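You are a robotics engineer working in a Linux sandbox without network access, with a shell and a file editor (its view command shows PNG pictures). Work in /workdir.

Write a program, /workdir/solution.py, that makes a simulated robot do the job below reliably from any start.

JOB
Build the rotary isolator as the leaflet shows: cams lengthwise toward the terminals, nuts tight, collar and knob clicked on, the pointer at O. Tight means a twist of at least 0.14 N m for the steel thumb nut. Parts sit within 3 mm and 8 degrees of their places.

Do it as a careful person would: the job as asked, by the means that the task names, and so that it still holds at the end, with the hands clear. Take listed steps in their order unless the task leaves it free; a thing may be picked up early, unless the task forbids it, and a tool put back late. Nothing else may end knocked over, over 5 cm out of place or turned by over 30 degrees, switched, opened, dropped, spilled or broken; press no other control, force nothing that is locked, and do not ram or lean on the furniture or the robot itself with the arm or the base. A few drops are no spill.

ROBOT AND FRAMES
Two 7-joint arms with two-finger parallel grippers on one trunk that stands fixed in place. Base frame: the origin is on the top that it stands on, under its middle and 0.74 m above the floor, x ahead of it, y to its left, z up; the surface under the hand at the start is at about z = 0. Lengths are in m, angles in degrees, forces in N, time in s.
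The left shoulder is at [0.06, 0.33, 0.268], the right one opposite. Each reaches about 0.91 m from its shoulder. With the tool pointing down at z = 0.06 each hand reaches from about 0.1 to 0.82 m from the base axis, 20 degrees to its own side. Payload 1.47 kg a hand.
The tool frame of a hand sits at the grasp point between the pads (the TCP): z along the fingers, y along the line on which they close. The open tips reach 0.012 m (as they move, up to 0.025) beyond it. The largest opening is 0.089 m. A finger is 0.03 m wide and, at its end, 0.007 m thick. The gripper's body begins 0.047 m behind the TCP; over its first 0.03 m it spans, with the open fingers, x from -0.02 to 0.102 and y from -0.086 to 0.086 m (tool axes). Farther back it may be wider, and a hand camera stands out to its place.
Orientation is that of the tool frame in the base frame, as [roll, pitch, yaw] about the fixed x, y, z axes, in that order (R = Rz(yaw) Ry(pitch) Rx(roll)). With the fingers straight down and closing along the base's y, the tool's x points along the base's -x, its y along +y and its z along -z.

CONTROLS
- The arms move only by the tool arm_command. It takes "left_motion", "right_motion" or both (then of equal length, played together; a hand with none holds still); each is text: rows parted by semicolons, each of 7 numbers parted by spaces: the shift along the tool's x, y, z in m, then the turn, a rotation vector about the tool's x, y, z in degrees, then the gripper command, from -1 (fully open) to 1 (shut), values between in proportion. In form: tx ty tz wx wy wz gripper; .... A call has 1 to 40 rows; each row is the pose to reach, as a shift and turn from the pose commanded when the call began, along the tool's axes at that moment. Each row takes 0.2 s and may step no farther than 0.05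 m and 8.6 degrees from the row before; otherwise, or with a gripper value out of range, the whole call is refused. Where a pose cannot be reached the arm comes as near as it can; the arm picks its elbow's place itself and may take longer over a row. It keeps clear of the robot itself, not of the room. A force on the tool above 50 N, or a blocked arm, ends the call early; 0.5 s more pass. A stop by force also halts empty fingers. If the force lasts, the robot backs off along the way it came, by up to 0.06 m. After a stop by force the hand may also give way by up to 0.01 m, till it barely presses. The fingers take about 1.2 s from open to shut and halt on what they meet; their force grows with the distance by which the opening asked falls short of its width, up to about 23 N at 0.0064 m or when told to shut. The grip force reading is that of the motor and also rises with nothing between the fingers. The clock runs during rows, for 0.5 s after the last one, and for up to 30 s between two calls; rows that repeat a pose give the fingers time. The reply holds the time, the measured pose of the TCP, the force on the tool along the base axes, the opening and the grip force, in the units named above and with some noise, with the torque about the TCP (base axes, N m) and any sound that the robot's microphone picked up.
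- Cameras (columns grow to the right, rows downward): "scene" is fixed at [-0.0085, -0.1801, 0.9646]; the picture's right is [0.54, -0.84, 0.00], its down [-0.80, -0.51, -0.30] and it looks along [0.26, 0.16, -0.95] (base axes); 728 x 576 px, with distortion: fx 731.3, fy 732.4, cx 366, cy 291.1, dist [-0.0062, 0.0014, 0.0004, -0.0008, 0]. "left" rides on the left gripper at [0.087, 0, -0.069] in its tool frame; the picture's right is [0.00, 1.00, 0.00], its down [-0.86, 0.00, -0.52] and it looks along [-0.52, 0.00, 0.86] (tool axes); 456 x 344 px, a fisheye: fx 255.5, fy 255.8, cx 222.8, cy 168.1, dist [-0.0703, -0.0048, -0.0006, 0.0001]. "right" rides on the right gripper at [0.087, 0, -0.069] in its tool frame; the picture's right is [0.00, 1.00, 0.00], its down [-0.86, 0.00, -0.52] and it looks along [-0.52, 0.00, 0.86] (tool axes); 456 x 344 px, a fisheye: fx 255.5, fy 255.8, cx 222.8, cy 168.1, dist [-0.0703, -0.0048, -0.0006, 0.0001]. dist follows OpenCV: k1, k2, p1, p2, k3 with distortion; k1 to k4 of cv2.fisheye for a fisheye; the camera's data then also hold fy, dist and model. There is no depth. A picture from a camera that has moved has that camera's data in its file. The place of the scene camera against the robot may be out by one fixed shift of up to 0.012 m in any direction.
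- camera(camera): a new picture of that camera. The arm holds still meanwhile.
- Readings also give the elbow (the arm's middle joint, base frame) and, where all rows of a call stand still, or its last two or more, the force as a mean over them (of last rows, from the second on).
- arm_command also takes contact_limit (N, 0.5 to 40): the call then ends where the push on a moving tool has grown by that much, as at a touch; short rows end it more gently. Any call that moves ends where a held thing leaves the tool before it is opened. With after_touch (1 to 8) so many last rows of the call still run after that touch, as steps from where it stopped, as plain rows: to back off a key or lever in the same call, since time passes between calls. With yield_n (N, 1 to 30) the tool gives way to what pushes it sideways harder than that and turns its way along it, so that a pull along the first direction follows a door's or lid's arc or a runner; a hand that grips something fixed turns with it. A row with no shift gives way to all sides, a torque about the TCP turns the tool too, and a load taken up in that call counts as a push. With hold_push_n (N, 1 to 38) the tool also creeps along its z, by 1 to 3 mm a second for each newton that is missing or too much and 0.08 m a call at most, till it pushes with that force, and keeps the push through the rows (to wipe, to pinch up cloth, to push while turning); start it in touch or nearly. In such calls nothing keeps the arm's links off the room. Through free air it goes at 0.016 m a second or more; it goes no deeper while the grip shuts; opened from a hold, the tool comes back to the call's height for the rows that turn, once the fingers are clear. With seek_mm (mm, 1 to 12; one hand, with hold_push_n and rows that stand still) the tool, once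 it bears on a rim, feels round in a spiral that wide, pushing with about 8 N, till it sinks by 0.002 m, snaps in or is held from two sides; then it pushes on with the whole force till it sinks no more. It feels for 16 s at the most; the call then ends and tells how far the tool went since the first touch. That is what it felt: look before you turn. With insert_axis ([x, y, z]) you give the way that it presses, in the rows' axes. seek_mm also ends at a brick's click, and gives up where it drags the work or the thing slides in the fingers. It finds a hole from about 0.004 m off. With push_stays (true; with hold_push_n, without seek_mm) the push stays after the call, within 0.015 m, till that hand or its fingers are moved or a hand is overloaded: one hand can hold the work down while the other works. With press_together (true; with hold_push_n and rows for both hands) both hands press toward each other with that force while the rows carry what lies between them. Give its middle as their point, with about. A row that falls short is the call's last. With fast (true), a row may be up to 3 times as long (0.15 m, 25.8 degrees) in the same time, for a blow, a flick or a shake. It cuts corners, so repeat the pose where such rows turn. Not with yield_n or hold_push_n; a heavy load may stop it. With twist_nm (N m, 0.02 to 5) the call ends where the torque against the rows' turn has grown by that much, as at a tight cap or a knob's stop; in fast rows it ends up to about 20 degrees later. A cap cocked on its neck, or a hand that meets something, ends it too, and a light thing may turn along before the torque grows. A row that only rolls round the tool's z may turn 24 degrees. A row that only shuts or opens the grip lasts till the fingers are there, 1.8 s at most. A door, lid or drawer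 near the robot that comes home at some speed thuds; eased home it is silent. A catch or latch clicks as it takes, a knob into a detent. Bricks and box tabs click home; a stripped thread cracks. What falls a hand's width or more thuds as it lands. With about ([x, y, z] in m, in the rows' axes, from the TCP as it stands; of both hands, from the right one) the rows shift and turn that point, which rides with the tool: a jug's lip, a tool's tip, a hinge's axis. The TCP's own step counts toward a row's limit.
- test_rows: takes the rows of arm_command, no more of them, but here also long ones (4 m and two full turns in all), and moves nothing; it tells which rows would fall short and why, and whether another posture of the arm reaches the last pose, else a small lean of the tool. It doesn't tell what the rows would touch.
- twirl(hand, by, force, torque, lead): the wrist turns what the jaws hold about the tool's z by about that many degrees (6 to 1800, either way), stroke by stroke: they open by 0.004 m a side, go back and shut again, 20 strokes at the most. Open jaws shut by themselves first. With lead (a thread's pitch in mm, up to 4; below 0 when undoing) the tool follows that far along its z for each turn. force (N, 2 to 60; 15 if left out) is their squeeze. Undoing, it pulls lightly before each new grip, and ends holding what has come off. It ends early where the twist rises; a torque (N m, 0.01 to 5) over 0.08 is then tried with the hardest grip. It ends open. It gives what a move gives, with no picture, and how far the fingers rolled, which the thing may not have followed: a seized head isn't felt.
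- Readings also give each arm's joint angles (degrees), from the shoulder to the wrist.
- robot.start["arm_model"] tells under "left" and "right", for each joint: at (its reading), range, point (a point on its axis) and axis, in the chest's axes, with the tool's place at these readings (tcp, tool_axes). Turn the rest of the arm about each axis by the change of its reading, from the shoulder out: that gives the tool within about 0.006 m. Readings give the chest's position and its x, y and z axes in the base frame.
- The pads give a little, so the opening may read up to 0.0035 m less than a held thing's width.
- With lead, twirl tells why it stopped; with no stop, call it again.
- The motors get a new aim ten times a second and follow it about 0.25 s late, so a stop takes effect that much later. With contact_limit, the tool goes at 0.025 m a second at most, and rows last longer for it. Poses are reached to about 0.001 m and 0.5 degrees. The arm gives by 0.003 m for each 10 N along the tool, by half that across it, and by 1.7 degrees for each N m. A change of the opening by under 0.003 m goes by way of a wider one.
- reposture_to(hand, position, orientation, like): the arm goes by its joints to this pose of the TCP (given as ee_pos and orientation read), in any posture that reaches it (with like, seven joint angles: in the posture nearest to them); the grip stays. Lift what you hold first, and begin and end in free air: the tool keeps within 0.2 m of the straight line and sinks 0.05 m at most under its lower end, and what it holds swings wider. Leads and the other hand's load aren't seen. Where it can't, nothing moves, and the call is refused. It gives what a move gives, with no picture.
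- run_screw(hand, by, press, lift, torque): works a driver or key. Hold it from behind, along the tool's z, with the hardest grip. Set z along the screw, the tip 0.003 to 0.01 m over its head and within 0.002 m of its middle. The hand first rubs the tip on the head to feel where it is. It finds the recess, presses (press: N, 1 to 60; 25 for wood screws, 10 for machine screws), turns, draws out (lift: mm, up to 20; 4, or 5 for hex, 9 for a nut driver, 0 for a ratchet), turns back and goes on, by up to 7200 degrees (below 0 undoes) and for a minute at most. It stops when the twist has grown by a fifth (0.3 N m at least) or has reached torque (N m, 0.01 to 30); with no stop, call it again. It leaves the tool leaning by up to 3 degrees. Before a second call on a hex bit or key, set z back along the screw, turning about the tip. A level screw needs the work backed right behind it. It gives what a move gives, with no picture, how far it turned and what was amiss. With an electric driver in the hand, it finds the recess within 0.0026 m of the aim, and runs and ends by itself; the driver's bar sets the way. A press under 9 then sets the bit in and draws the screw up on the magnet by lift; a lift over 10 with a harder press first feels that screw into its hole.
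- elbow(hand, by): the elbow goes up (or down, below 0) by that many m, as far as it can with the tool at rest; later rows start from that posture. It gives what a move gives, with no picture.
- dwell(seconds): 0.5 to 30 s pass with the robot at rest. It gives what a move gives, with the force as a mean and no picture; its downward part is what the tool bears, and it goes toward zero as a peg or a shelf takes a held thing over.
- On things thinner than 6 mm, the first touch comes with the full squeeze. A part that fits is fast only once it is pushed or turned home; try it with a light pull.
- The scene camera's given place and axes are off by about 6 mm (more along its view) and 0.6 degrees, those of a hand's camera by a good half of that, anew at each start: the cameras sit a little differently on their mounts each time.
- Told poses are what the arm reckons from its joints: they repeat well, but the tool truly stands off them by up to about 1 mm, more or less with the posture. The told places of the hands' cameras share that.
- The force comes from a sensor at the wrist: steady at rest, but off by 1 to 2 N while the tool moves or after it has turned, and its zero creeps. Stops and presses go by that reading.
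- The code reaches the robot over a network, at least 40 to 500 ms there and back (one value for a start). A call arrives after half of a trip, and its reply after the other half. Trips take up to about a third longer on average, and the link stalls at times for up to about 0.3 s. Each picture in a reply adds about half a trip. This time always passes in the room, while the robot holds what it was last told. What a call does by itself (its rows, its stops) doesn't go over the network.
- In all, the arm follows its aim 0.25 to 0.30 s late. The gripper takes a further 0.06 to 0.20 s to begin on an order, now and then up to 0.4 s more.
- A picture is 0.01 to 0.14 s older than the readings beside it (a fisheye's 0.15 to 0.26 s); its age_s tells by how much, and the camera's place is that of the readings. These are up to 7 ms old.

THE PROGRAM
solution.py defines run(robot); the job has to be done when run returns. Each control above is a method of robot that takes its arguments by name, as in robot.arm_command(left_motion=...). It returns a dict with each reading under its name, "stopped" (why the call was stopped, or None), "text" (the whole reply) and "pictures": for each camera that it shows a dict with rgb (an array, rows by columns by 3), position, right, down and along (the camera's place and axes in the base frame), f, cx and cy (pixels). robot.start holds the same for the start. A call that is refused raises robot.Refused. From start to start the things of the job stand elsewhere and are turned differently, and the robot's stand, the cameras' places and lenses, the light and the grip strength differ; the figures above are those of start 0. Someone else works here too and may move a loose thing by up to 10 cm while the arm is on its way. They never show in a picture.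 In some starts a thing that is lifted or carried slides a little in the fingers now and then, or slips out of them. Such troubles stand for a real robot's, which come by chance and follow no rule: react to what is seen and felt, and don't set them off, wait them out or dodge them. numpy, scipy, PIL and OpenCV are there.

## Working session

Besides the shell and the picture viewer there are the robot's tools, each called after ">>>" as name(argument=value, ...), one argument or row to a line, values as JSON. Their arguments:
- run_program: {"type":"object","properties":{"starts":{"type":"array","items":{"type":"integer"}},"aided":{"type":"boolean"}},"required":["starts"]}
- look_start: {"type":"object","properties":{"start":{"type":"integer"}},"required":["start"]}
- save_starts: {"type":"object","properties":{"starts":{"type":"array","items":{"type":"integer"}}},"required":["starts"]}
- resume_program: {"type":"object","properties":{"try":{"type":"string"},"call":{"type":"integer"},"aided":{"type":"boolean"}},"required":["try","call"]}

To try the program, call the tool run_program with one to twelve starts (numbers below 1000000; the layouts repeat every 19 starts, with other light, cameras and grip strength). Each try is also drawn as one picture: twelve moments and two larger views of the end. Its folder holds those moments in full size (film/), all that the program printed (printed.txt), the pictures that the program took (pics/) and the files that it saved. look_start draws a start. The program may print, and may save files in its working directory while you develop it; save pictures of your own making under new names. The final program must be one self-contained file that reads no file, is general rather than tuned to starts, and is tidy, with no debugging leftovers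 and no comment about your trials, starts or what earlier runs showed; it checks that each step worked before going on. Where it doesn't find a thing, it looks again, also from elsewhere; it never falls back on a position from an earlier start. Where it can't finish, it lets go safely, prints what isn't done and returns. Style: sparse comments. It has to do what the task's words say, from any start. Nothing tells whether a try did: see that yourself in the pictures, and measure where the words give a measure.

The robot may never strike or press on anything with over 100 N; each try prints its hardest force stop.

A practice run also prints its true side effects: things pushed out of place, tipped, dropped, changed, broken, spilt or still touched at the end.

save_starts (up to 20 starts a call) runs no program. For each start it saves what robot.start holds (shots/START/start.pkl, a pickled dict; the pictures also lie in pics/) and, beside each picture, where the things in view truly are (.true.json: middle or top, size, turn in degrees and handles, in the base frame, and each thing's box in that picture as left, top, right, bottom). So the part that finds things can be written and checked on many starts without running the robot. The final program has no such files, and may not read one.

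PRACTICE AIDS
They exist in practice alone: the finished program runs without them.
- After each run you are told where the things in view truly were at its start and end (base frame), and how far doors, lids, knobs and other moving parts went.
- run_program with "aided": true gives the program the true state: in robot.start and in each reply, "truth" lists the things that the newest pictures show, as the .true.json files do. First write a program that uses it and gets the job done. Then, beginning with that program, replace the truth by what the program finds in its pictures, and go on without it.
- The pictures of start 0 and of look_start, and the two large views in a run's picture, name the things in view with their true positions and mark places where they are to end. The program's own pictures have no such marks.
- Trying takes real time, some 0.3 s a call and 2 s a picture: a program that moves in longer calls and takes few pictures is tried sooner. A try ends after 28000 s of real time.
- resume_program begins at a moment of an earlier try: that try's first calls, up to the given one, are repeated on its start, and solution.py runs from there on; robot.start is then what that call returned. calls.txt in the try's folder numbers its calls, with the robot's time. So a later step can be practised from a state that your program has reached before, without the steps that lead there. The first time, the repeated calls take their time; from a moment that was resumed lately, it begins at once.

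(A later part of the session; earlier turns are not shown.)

View /workdir/v/m0.png

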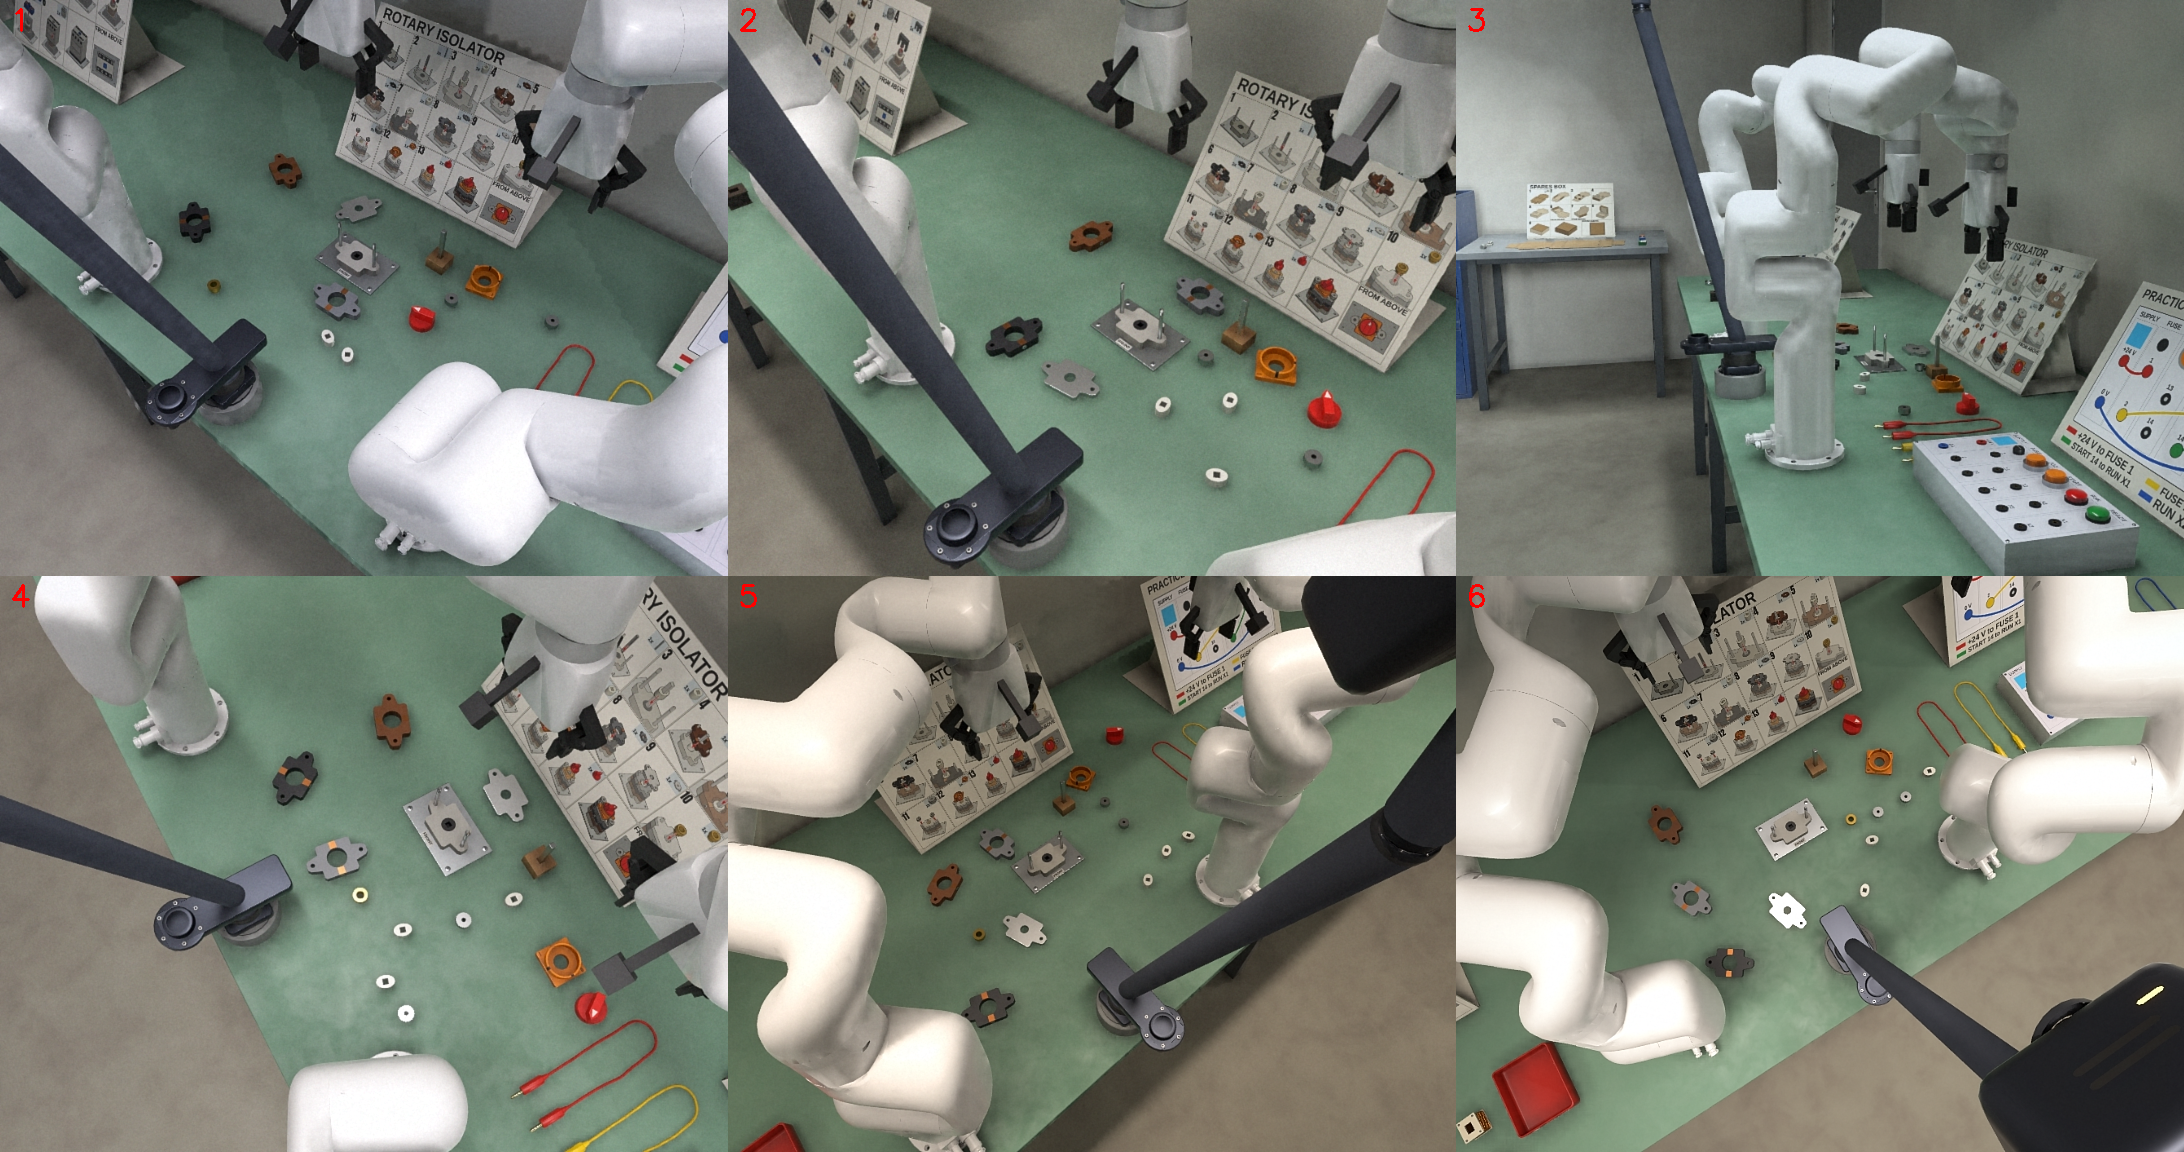

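View /workdir/v/m1.png

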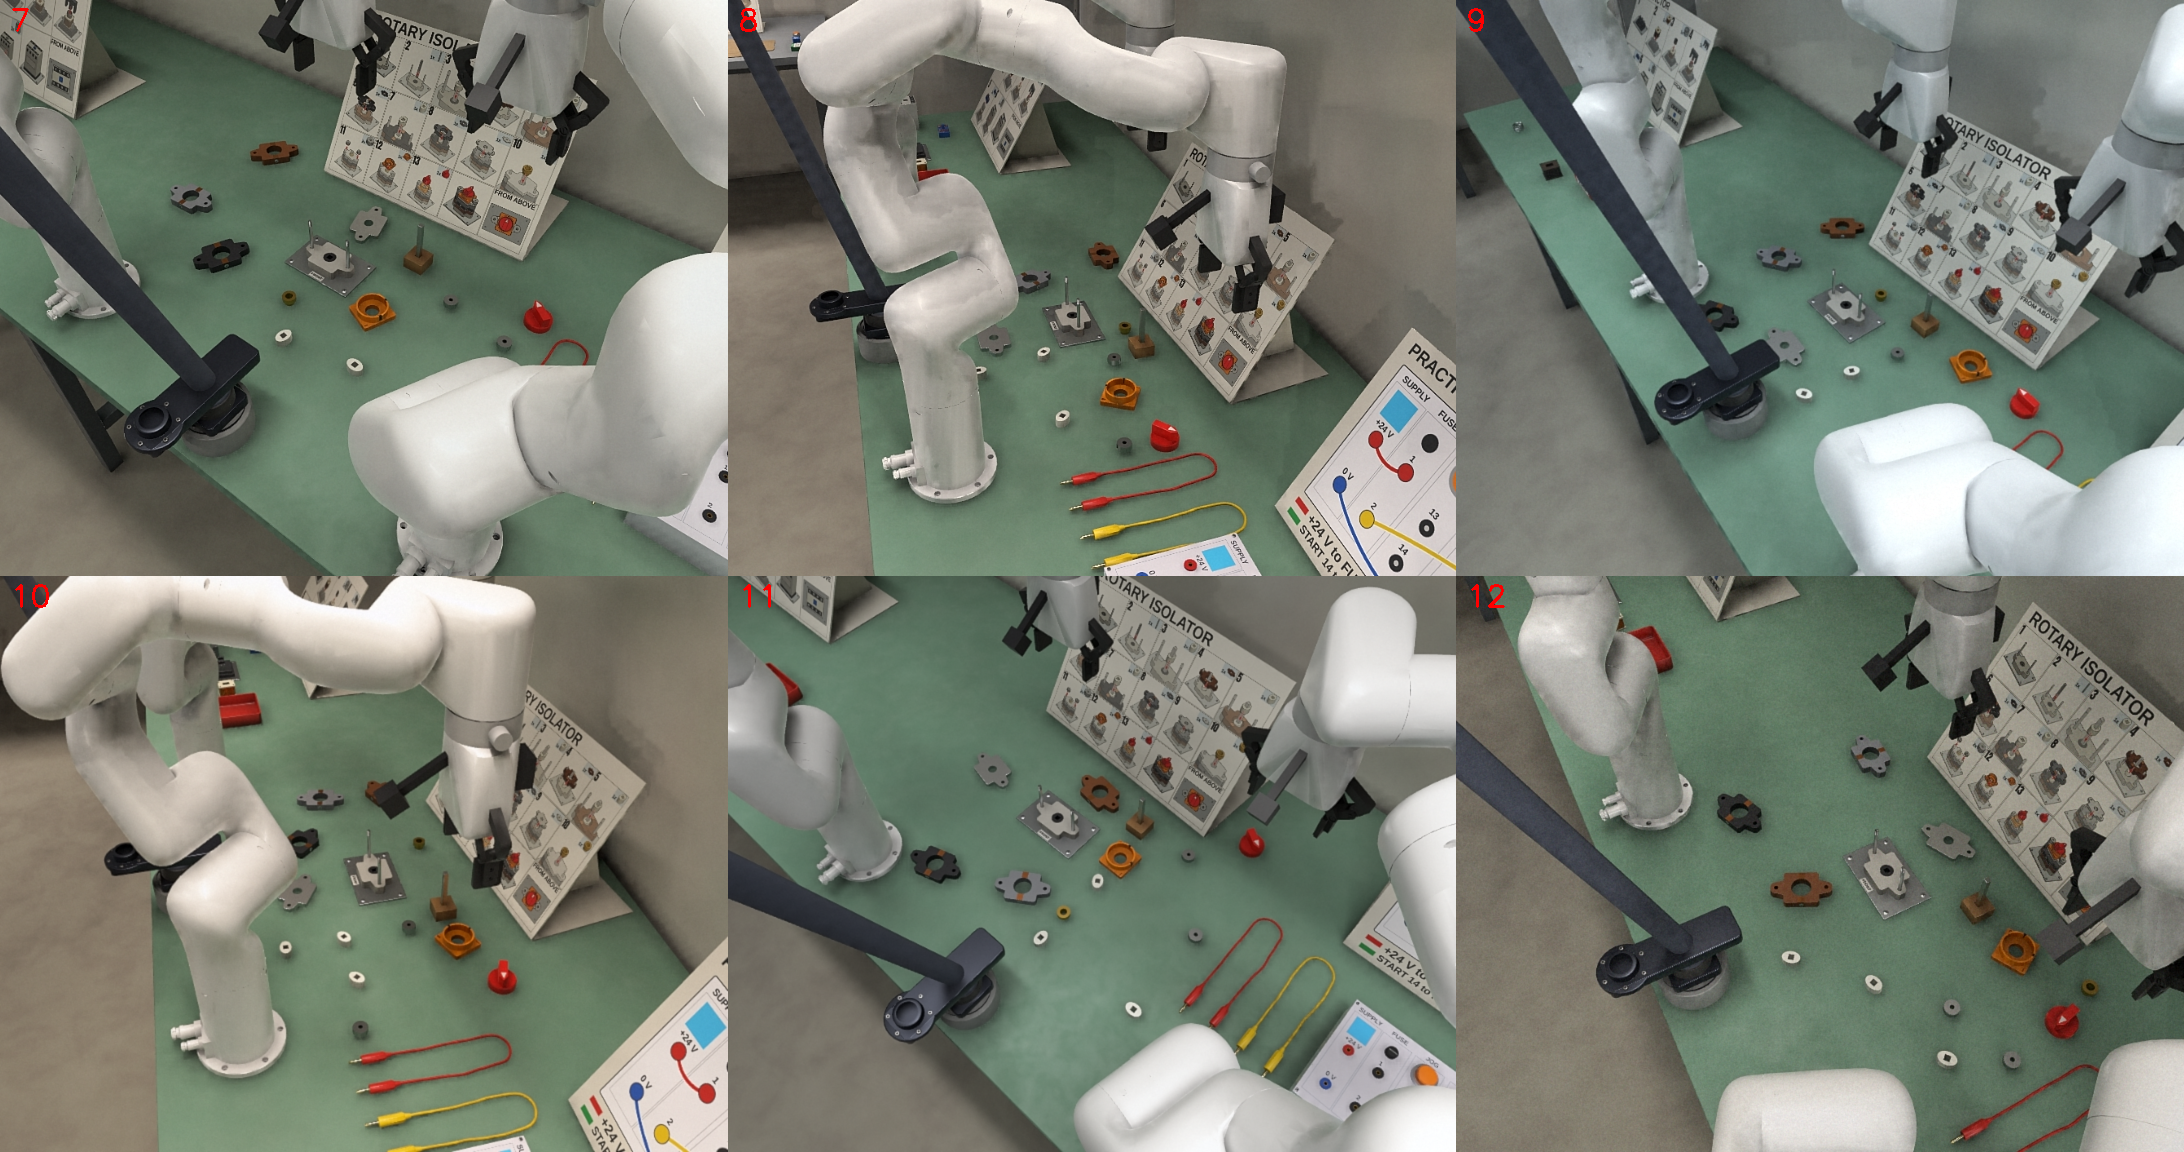

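View /workdir/v/m2.png

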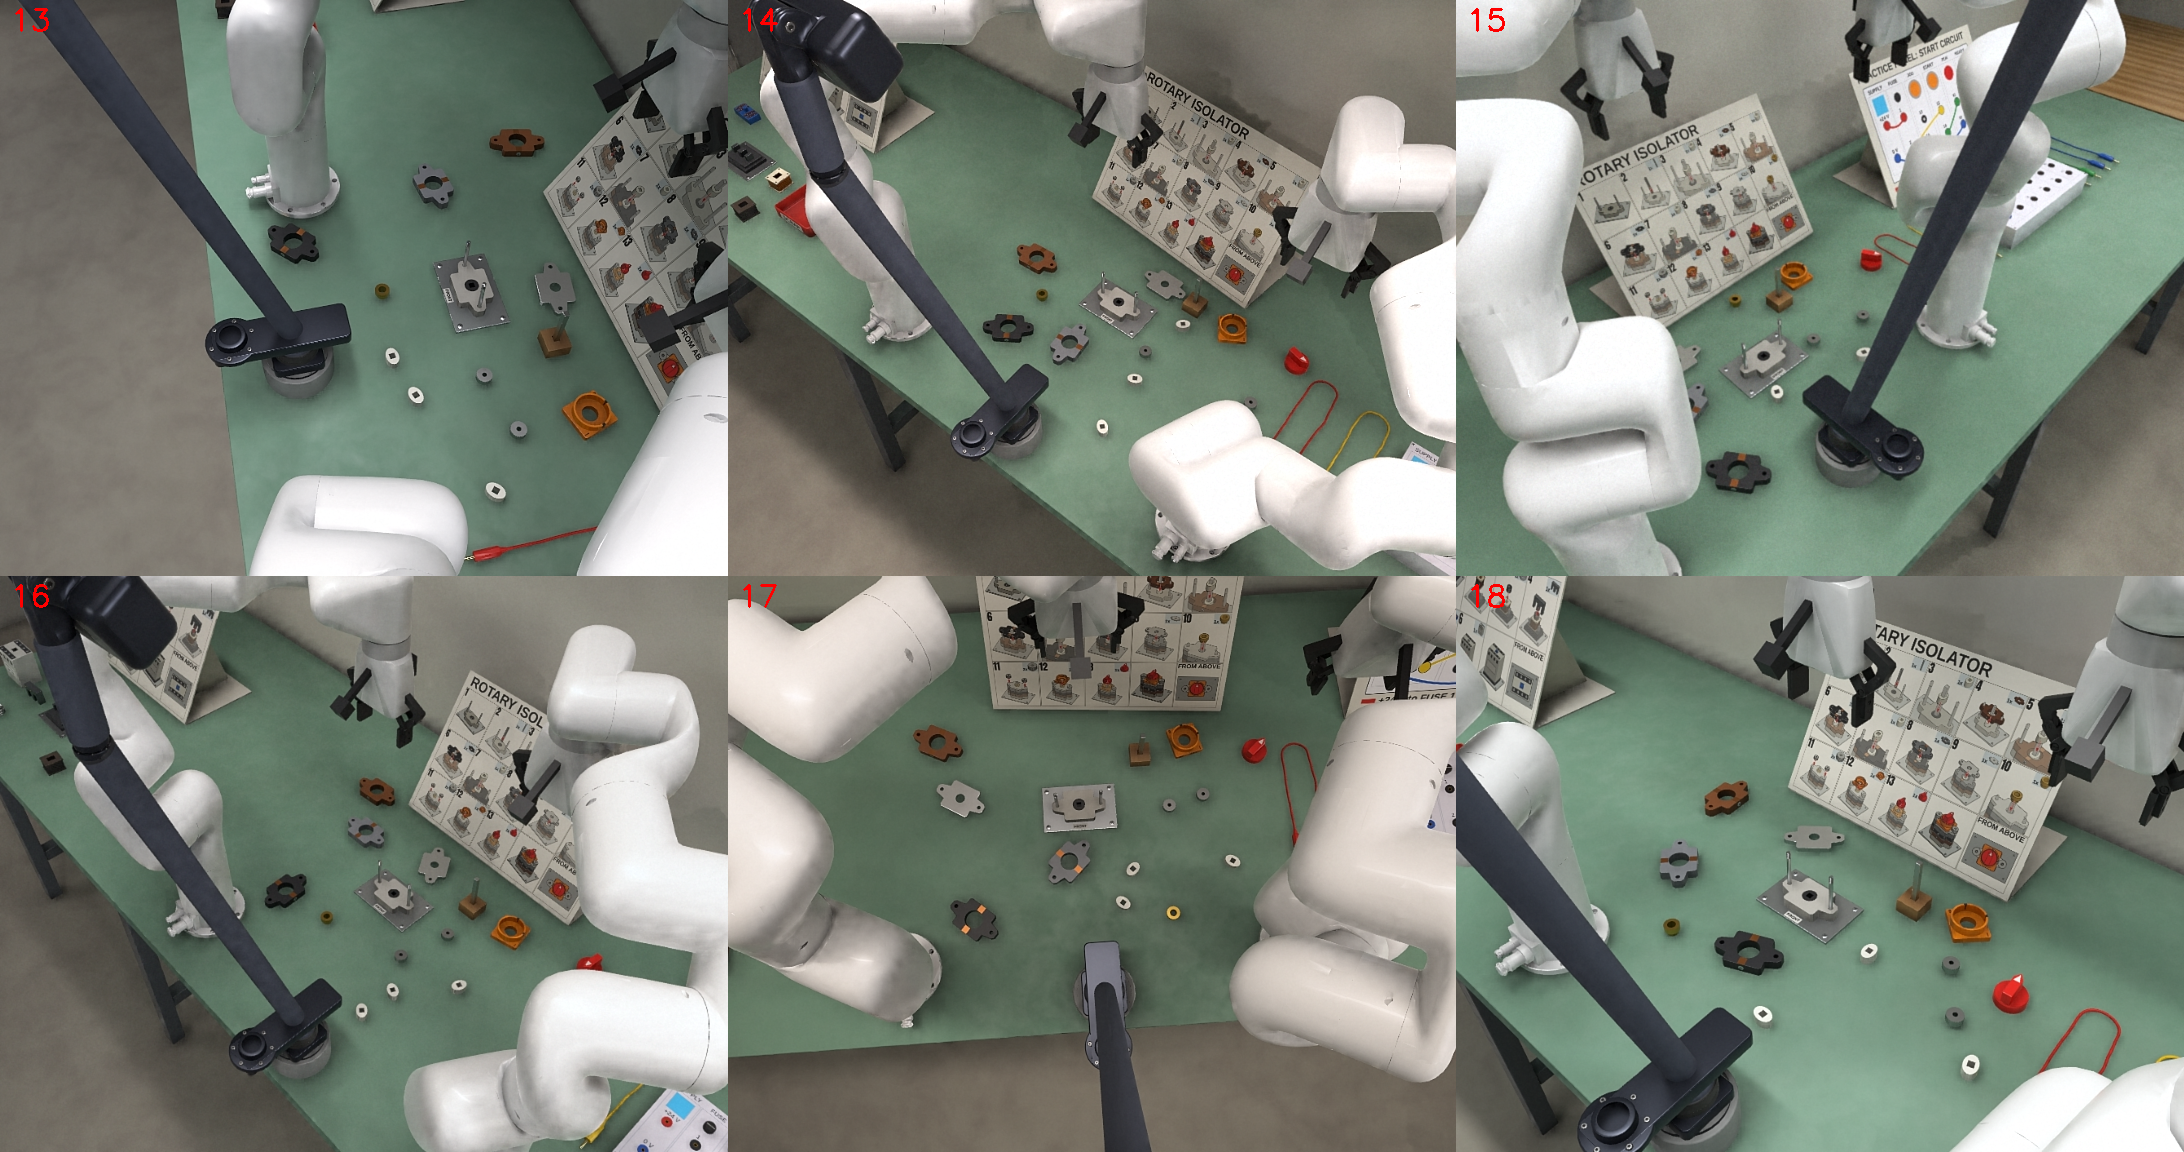

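```bash
cd /workdir; mkdir -p dev; cat > dev/lib0.py <<'E'
import numpy as np, cv2, pickle
from scipy.spatial.transform import Rotation as Rot

def pose(r, h):
    return np.array(r[h+'_ee_pos'], float), Rot.from_euler('xyz', r[h+'_orientation'], degrees=True).as_matrix()
def down(yaw=0.0, pitch=0.0):
    return Rot.from_euler('z', yaw, degrees=True).as_matrix() @ Rot.from_euler('y', pitch, degrees=True).as_matrix() @ np.diag([-1., 1, -1])
class B:
    def __init__(s, robot):
        s.robot = robot; s.r = robot.start; s.g = {'left': -1, 'right': -1}; s.n = 0
    def rows(s, h, p, R, g, step=0.045, astep=8):
        p0, R0 = pose(s.r, h)
        d = R0.T @ (np.array(p) - p0); w = Rot.from_matrix(R0.T @ R).as_rotvec(degrees=True)
        n = int(max(1, np.ceil(np.linalg.norm(d) / step), np.ceil(np.linalg.norm(w) / astep)))
        return ';'.join(' '.join('%.5f' % v for v in [*(d * k / n), *(w * k / n), g]) for k in range(1, n + 1))
    def go(s, h, p, R=None, g=None, step=0.045, **kw):
        if R is None: R = pose(s.r, h)[1]
        if g is not None: s.g[h] = g
        s.r = s.robot.arm_command(**{h + '_motion': s.rows(h, p, R, s.g[h], step)}, **kw)
        q, Q = pose(s.r, h)
        print('go', h, np.round(p, 4), 'err', np.round(1000 * (q - p), 1), np.round(Rot.from_matrix(Q @ R.T).as_rotvec(degrees=True), 1), 'F', s.r[h + '_ft_force'], 'gap', s.r[h + '_finger_gap'], s.r['stopped'], 't', s.r['time_s'], list(s.r.get('pictures', {})))
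        return s.r
    def look(s, h, target, dist, R):
        along = R @ np.array([-0.515, 0, 0.857]); c = np.array(target) - along * dist
        s.go(h, c - R @ np.array([0.087, 0, -0.069]), R)
        return s.robot.camera(camera=h)
E
cat dev/lib0.py > solution.py; cat >> solution.py <<'E'
def run(robot):
    b = B(robot)
    print(dir(robot))
    b.go('right', [0.3, -0.4, 0.35])
    print(b.r['text'])
    R = down(0, -25)
    b.go('left', [0.36, 0.05, 0.33], R)
    for z, x in [(0.205, 0.585), (0.125, 0.545), (0.05, 0.51)]:
        for y in [0.11, -0.02, -0.15]:
            r = b.look('left', [x, y, z], 0.155, R)
    print(r['text'])
    b.go('left', [0.36, 0.05, 0.3], R)
E
```

```text
(no output)
```

>>> run_program(
  starts=[0],
  aided=true,
)

```text
start 0: the program ran to its end; ended at 28 s after 21 calls; force stops 0; side effects: none; picture: runs/002_start0/film.png
truly, at the start (base frame, m): square spindle middle [0.415, -0.095, 0.046], turned -90.0 degrees; brown contact wafer middle [0.369, 0.249, 0.007], turned -178.0 degrees; white cam middle [0.191, -0.058, 0.007], turned -138.0 degrees; black contact wafer middle [0.297, 0.155, 0.007], turned 25.0 degrees; white cam middle [0.29, -0.19, 0.007], turned 110.0 degrees; grey contact wafer middle [0.421, 0.067, 0.007], turned -77.0 degrees; white cam middle [0.293, -0.262, 0.007], turned 85.0 degrees; top plate middle [0.089, 0.215, 0.004], turned 91.0 degrees; brass bush middle [0.202, 0.083, 0.008], turned -123.0 degrees; steel thumb nut middle [0.301, -0.089, 0.007], turned -51.0 degrees; steel thumb nut middle [0.242, -0.085, 0.007], turned 40.0 degrees; orange collar middle [0.389, -0.184, 0.011], turned -107.0 degrees; red pointer knob middle [0.365, -0.298, 0.016], turned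 -79.0 degrees; leaflet middle [0.58, -0.022, 0.133], turned -92.0 degrees; detent hub middle [0.325, 0.02, 0.012], turned to 0.0 degrees (shut 0.0, open 90.0); red lead middle [0.342, -0.38, 0.003]
truly, at the end (base frame, m): square spindle middle [0.415, -0.095, 0.046], turned -90.0 degrees; brown contact wafer middle [0.369, 0.249, 0.007], turned -178.0 degrees; white cam middle [0.191, -0.058, 0.007], turned -138.0 degrees; black contact wafer middle [0.297, 0.155, 0.007], turned 25.0 degrees; white cam middle [0.29, -0.19, 0.007], turned 110.0 degrees; grey contact wafer middle [0.421, 0.067, 0.007], turned -77.0 degrees; white cam middle [0.293, -0.262, 0.007], turned 85.0 degrees; top plate middle [0.089, 0.215, 0.004], turned 91.0 degrees; brass bush middle [0.202, 0.083, 0.008], turned -123.0 degrees; steel thumb nut middle [0.301, -0.089, 0.007], turned -51.0 degrees; steel thumb nut middle [0.242, -0.085, 0.007], turned 40.0 degrees; orange collar middle [0.389, -0.184, 0.011], turned -107.0 degrees; red pointer knob middle [0.365, -0.298, 0.016], turned -79.0 degrees; detent hub middle [0.325, 0.02, 0.012], turned to 0.0 degrees (shut 0.0, open 90.0); leaflet middle [0.58, -0.022, 0.133], turned -92.0 degrees; red plug middle [0.223, -0.404, 0.006], turned -90.0 degrees
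truly, parts that move: detent hub turns from 0 (shut) to 90 (open) degrees: 0 at the start, 0 to 0 on the way, 0 at the end
'__format__', '__ge__', '__getattr__', '__getattribute__', '__getstate__', '__gt__', '__hash__', '__init__', '__init_subclass__', '__le__', '__lt__', '__module__', '__ne__', '__new__', '__reduce__', '__reduce_ex__', '__repr__', '__setattr__', '__sizeof__', '__static_attributes__', '__str__', '__subclasshook__', '__weakref__', '_answer', '_n', 'start']
go right [ 0.3  -0.4   0.35] err [-0.9 -0.5 -0.2] [ 0.2 -0.2  0. ] F [0.1, -0.2, 0.6] gap 0.0889 None t 1.4 []
time_s: 1.4
left_ee_pos: [0.3888, 0.0474, 0.3137]
left_orientation: [-180.0, 0.0, -179.9]
left_ft_force: [0.2, -0.5, 0.1]
left_torque: [0.07, 0.02, 0.0]
left_finger_gap: 0.0889
left_finger_force: 0.0
left_joint angles: [32.6, -9.0, 7.4, 112.5, 1.2, 76.4, -140.3]
left_elbow: [0.061, 0.3212, 0.5663]
right_ee_pos: [0.2991, -0.4005, 0.3498]
right_orientation: [179.8, 0.1, -179.9]
right_ft_force: [0.1, -0.2, 0.6]
right_torque: [0.02, 0.02, -0.01]
right_finger_gap: 0.0889
right_finger_force: 0.0
right_joint angles: [61.5, -68.8, -34.7, 129.7, -34.6, 110.8, -146.6]
right_elbow: [-0.037, -0.5711, 0.4141]
right joints allow a turn about the tool's z of: [360.0, -80.0]
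chest position: [0.0, -0.0, 0.2679]
chest axes: [[1.0, -0.0001, 0.0], [0.0001, 1.0, 0.0], [0.0, 0.0, 1.0]]
go left [0.36 0.05 0.33] err [-0.2  0.  -0.2] [-0.3 -0.1 -0. ] F [0.1, -0.6, 0.3] gap 0.0889 None t 3.0 []
go left [0.5645 0.11   0.2659] err [0.4 0.3 0.4] [ 0.3 -0.  -0.1] F [-0.6, -0.4, -0.4] gap 0.0889 None t 4.9 []
go left [ 0.5645 -0.02    0.2659] err [ 0.3 -0.3  0.6] [ 0.4 -0.1  0.2] F [0.0, -0.9, 0.5] gap 0.0889 None t 6.9 []
go left [ 0.5645 -0.15    0.2659] err [-0.6  0.3 -0.5] [-0.4  0.3 -0.1] F [0.1, -0.4, 0.4] gap 0.0889 None t 8.9 []
go left [0.5245 0.11   0.1859] err [ 0.1 -0.1  0.3] [ 0.2 -0.2 -0.2] F [0.2, -0.4, 0.3] gap 0.0889 None t 11.7 []
go left [ 0.5245 -0.02    0.1859] err [ 1.2 -0.4  0.6] [-0.2 -0.   0.4] F [-0.2, -0.5, 0.0] gap 0.0889 None t 13.6 []
go left [ 0.5245 -0.15    0.1859] err [-0.7  1.6  0.8] [ 0.1  0.1 -0.1] F [0.1, -0.9, 0.3] gap 0.0889 None t 16.4 []
go left [0.4895 0.11   0.1109] err [ 0.8 -1.3 -0.9] [ 0.   0.1 -0.1] F [0.3, -0.7, 0.0] gap 0.0889 None t 20.1 []
go left [ 0.4895 -0.02    0.1109] err [0.3 0.8 0.1] [ 0.   0.1 -0.1] F [0.2, -0.6, 0.9] gap 0.0889 None t 22.8 []
go left [ 0.4895 -0.15    0.1109] err [-0.5  0.3 -0.6] [ 0.1 -0.1 -0.1] F [-0.1, -0.9, 0.5] gap 0.0889 None t 24.8 []
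taken
go left [0.36 0.05 0.3 ] err [-1.  -1.1 -0.1] [-0.  -0.3 -0.1] F [0.3, -0.3, 0.6] gap 0.0889 None t 28.3 []
```

```bash
cd /workdir; ls runs/002_start0 runs/002_start0/*/; cat runs/002_start0/calls.txt | head; python3 -c "
import cv2,glob,numpy as np
f=sorted(glob.glob('runs/002_start0/pics/*left.png'))
ims=[cv2.resize(cv2.imread(x)[::-1,::-1],None,fx=1.5,fy=1.5,interpolation=cv2.INTER_CUBIC) for x in f[-9:]]
cv2.imwrite('v/a.png',np.vstack([np.hstack(ims[i:i+3]) for i in (0,3,6)]))
"
```

```text
runs/002_start0:
calls.txt
film
film.png
pics
printed.txt
solution.py

runs/002_start0/film/:
00_0s.png
01_5s.png
02_5s.png
03_12s.png
04_12s.png
05_17s.png
06_17s.png
07_23s.png
08_23s.png
09_28s.png
10_28s.png
11_28s.png

runs/002_start0/pics/:
000_left.json
000_left.png
000_right.json
000_right.png
000_scene.json
000_scene.png
004_left.json
004_left.png
007_left.json
007_left.png
009_left.json
009_left.png
012_left.json
012_left.png
014_left.json
014_left.png
016_left.json
016_left.png
019_left.json
019_left.png
022_left.json
022_left.png
024_left.json
024_left.png
1 1.4 s arm_command
2 3.0 s arm_command
3 4.9 s arm_command
4 5.2 s camera
5 6.9 s arm_command
6 7.2 s camera
7 8.9 s arm_command
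8 9.2 s camera
9 11.7 s arm_command
10 12.0 s camera
```

View /workdir/v/a.png

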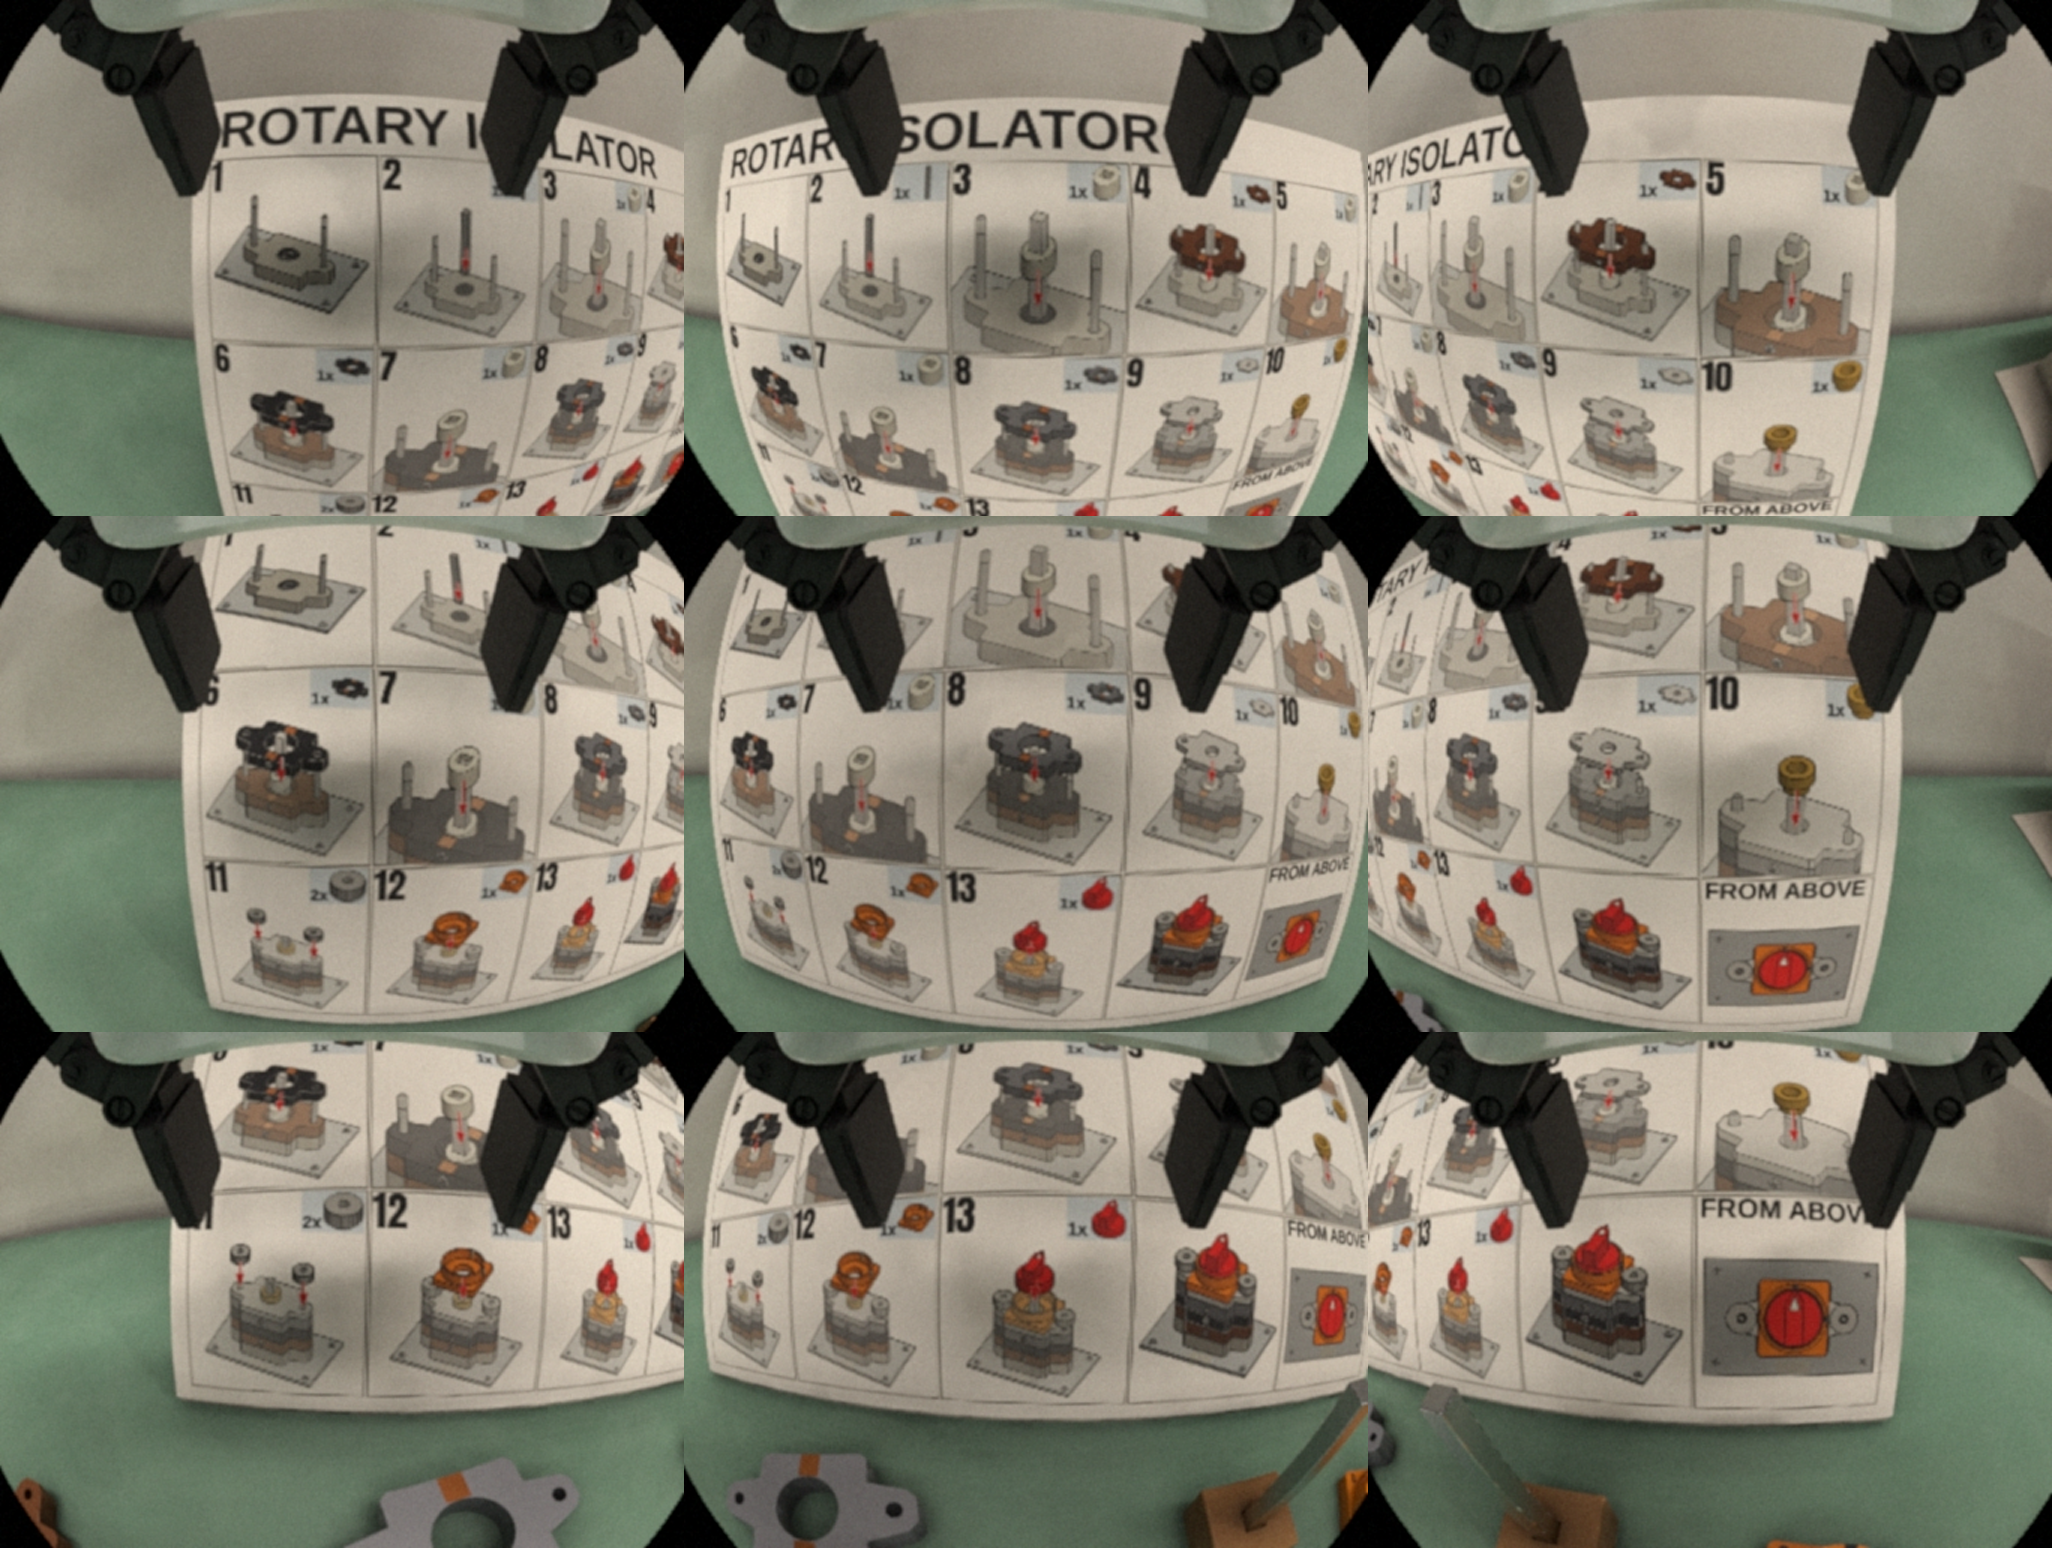

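```bash
cd /workdir; cat dev/lib0.py > solution.py; cat >> solution.py <<'E'
def run(robot):
    b = B(robot)
    print(robot.start['truth'])
    T = {}
    for t in robot.start['truth']:
        T.setdefault(t['name'], t)
    log = []
    def shot(h, name, tgt, dist, R):
        r = b.look(h, tgt, dist, R)
        log.append((name, h, r['pictures'][h], r.get('truth'), pose(r, h)))
    b.go('right', [0.3, -0.4, 0.3])
    hub = np.array(T['detent hub']['centre'])
    shot('left', 'base', hub, 0.2, down(0, 31))
    shot('left', 'base', hub+[0,0,0.03], 0.16, down(0, 0))
    shot('left', 'base', hub+[0,0,0.04], 0.16, down(-90, 0))
    b.go('left', [0.3, 0.1, 0.2], down(0, 0))
    for n in ['grey contact wafer', 'black contact wafer', 'brown contact wafer', 'brass bush']:
        c = np.array(T[n]['centre'])
        shot('left', n, c, 0.125, down(0, 31))
        shot('left', n, c, 0.125, down(0, -5))
        b.go('left', pose(b.r, 'left')[0] + [0, 0, 0.1])
    c = np.array(T['top plate']['centre'])
    shot('left', 'top', c+[0.0,0,0], 0.14, down(-90, 20))
    b.go('left', [0.3, 0.3, 0.25], down(0, 0))
    for n in ['square spindle', 'orange collar', 'red pointer knob', 'steel thumb nut', 'white cam']:
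        c = np.array(T[n]['centre'])
        if n == 'white cam': c = np.array([0.293, -0.262, 0.007])
        d = 0.18 if 'spindle' in n else 0.115
        b.go('right', [c[0]-0.03, c[1], 0.18], down(0, 0))
        shot('right', n, c, d, down(0, 31))
        shot('right', n, c, d+0.01, down(0, -5))
        b.go('right', pose(b.r, 'right')[0] + [0, 0, 0.1])
    pickle.dump(log, open('log.pkl', 'wb'))
E
```

```text
(no output)
```

>>> run_program(
  starts=[0],
  aided=true,
)

```text
start 0: the program crashed; ended at 4 s after 3 calls; force stops 0; side effects: none; picture: runs/003_start0/film.png
truly, at the start (base frame, m): square spindle middle [0.415, -0.095, 0.046], turned -90.0 degrees; brown contact wafer middle [0.369, 0.249, 0.007], turned -178.0 degrees; white cam middle [0.191, -0.058, 0.007], turned -138.0 degrees; black contact wafer middle [0.297, 0.155, 0.007], turned 25.0 degrees; white cam middle [0.29, -0.19, 0.007], turned 110.0 degrees; grey contact wafer middle [0.421, 0.067, 0.007], turned -77.0 degrees; white cam middle [0.293, -0.262, 0.007], turned 85.0 degrees; top plate middle [0.089, 0.215, 0.004], turned 91.0 degrees; brass bush middle [0.202, 0.083, 0.008], turned -123.0 degrees; steel thumb nut middle [0.301, -0.089, 0.007], turned -51.0 degrees; steel thumb nut middle [0.242, -0.085, 0.007], turned 40.0 degrees; orange collar middle [0.389, -0.184, 0.011], turned -107.0 degrees; red pointer knob middle [0.365, -0.298, 0.016], turned -79.0 degrees; leaflet middle [0.58, -0.022, 0.133], turned -92.0 degrees; detent hub middle [0.325, 0.02, 0.012], turned to 0.0 degrees (shut 0.0, open 90.0); red lead middle [0.342, -0.38, 0.003]
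truly, at the end (base frame, m): square spindle middle [0.415, -0.095, 0.046], turned -90.0 degrees; brown contact wafer middle [0.369, 0.249, 0.007], turned -178.0 degrees; white cam middle [0.191, -0.058, 0.007], turned -138.0 degrees; black contact wafer middle [0.297, 0.155, 0.007], turned 25.0 degrees; white cam middle [0.29, -0.19, 0.007], turned 110.0 degrees; grey contact wafer middle [0.421, 0.067, 0.007], turned -77.0 degrees; white cam middle [0.293, -0.262, 0.007], turned 85.0 degrees; top plate middle [0.089, 0.215, 0.004], turned 91.0 degrees; brass bush middle [0.202, 0.083, 0.008], turned -123.0 degrees; steel thumb nut middle [0.301, -0.089, 0.007], turned -51.0 degrees; steel thumb nut middle [0.242, -0.085, 0.007], turned 40.0 degrees; orange collar middle [0.389, -0.184, 0.011], turned -107.0 degrees; red pointer knob middle [0.365, -0.298, 0.016], turned -79.0 degrees; detent hub middle [0.325, 0.02, 0.012], turned to 0.0 degrees (shut 0.0, open 90.0); leaflet middle [0.58, -0.022, 0.133], turned -92.0 degrees; red lead middle [0.342, -0.38, 0.003]
truly, parts that move: detent hub turns from 0 (shut) to 90 (open) degrees: 0 at the start, 0 to 0 on the way, 0 at the end
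.014]}, {'name': 'white cam', 'centre': [0.293, -0.262, 0.007], 'size': [0.018, 0.027, 0.014], 'yaw': 85.0, 'tilt': 0, 'foot_top_z': [0.0, 0.014]}, {'name': 'top plate', 'centre': [0.089, 0.215, 0.004], 'size': [0.094, 0.054, 0.008], 'yaw': 91.0, 'tilt': 0, 'foot_top_z': [0.0, 0.008]}, {'name': 'brass bush', 'centre': [0.202, 0.083, 0.008], 'size': [0.022, 0.022, 0.015], 'yaw': -123.0, 'tilt': 0, 'foot_top_z': [0.0, 0.015]}, {'name': 'steel thumb nut', 'centre': [0.301, -0.089, 0.007], 'size': [0.022, 0.022, 0.014], 'yaw': -51.0, 'tilt': 0, 'foot_top_z': [0.0, 0.014]}, {'name': 'steel thumb nut', 'centre': [0.242, -0.085, 0.007], 'size': [0.022, 0.022, 0.014], 'yaw': 40.0, 'tilt': 0, 'foot_top_z': [0.0, 0.014]}, {'name': 'orange collar', 'centre': [0.389, -0.184, 0.011], 'size': [0.052, 0.056, 0.021], 'yaw': -107.0, 'tilt': 0, 'foot_top_z': [0.0, 0.021]}, {'name': 'red pointer knob', 'centre': [0.365, -0.298, 0.016], 'size': [0.043, 0.043, 0.031], 'yaw': -79.0, 'tilt': 0, 'foot_top_z': [0.0, 0.031]}, {'name': 'leaflet', 'centre': [0.58, -0.022, 0.133], 'size': [0.42, 0.193, 0.265], 'yaw': -92.0, 'tilt': 0, 'foot_top_z': [0.0, 0.265]}, {'name': 'detent hub', 'centre': [0.325, 0.02, 0.012], 'moves': 'turns', 'axis': [0.0, 0.0, -1.0], 'pivot': [0.325, 0.02, 0.012], 'now': 0.0, 'shut_open': [0.0, 90.0]}, {'name': 'red lead', 'centre': [0.342, -0.38, 0.003], 'corners': [[0.255, -0.356, 0.006], [0.255, -0.404, 0.006], [0.414, -0.397, 0.002], [0.415, -0.362, 0.002]], 'top_z': 0.006}]
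go right [ 0.3 -0.4  0.3] err [-0.4  0.5 -0.1] [ 0.1 -0.1 -0. ] F [-0.1, -0.1, 0.2] gap 0.0889 None t 1.5 []
go left [0.364 0.02  0.108] err [ 0.6 -0.5  0.2] [-0.1  0.1 -0.1] F [-0.2, -0.5, -0.4] gap 0.0889 None t 3.4 []
Traceback (most recent call last):
  File "solution.py", line 39, in run
    shot('left', 'base', hub, 0.2, down(0, 31))
    ~~~~^^^^^^^^^^^^^^^^^^^^^^^^^^^^^^^^^^^^^^^
  File "solution.py", line 36, in shot
    log.append((name, h, r['pictures'][h], r.get('truth'), pose(r, h)))
                                                           ~~~~^^^^^^
  File "solution.py", line 5, in pose
    return np.array(r[h+'_ee_pos'], float), Rot.from_euler('xyz', r[h+'_orientation'], degrees=True).as_matrix()
                    ~^^^^^^^^^^^^^
KeyError: 'left_ee_pos'
```

```bash
cd /workdir; sed -i "s/r.get('truth'), pose(r, h))/r.get('truth'), pose(b.r, h))/; s/print(robot.start\['truth'\])/pass/" solution.py
```

```text
(no output)
```

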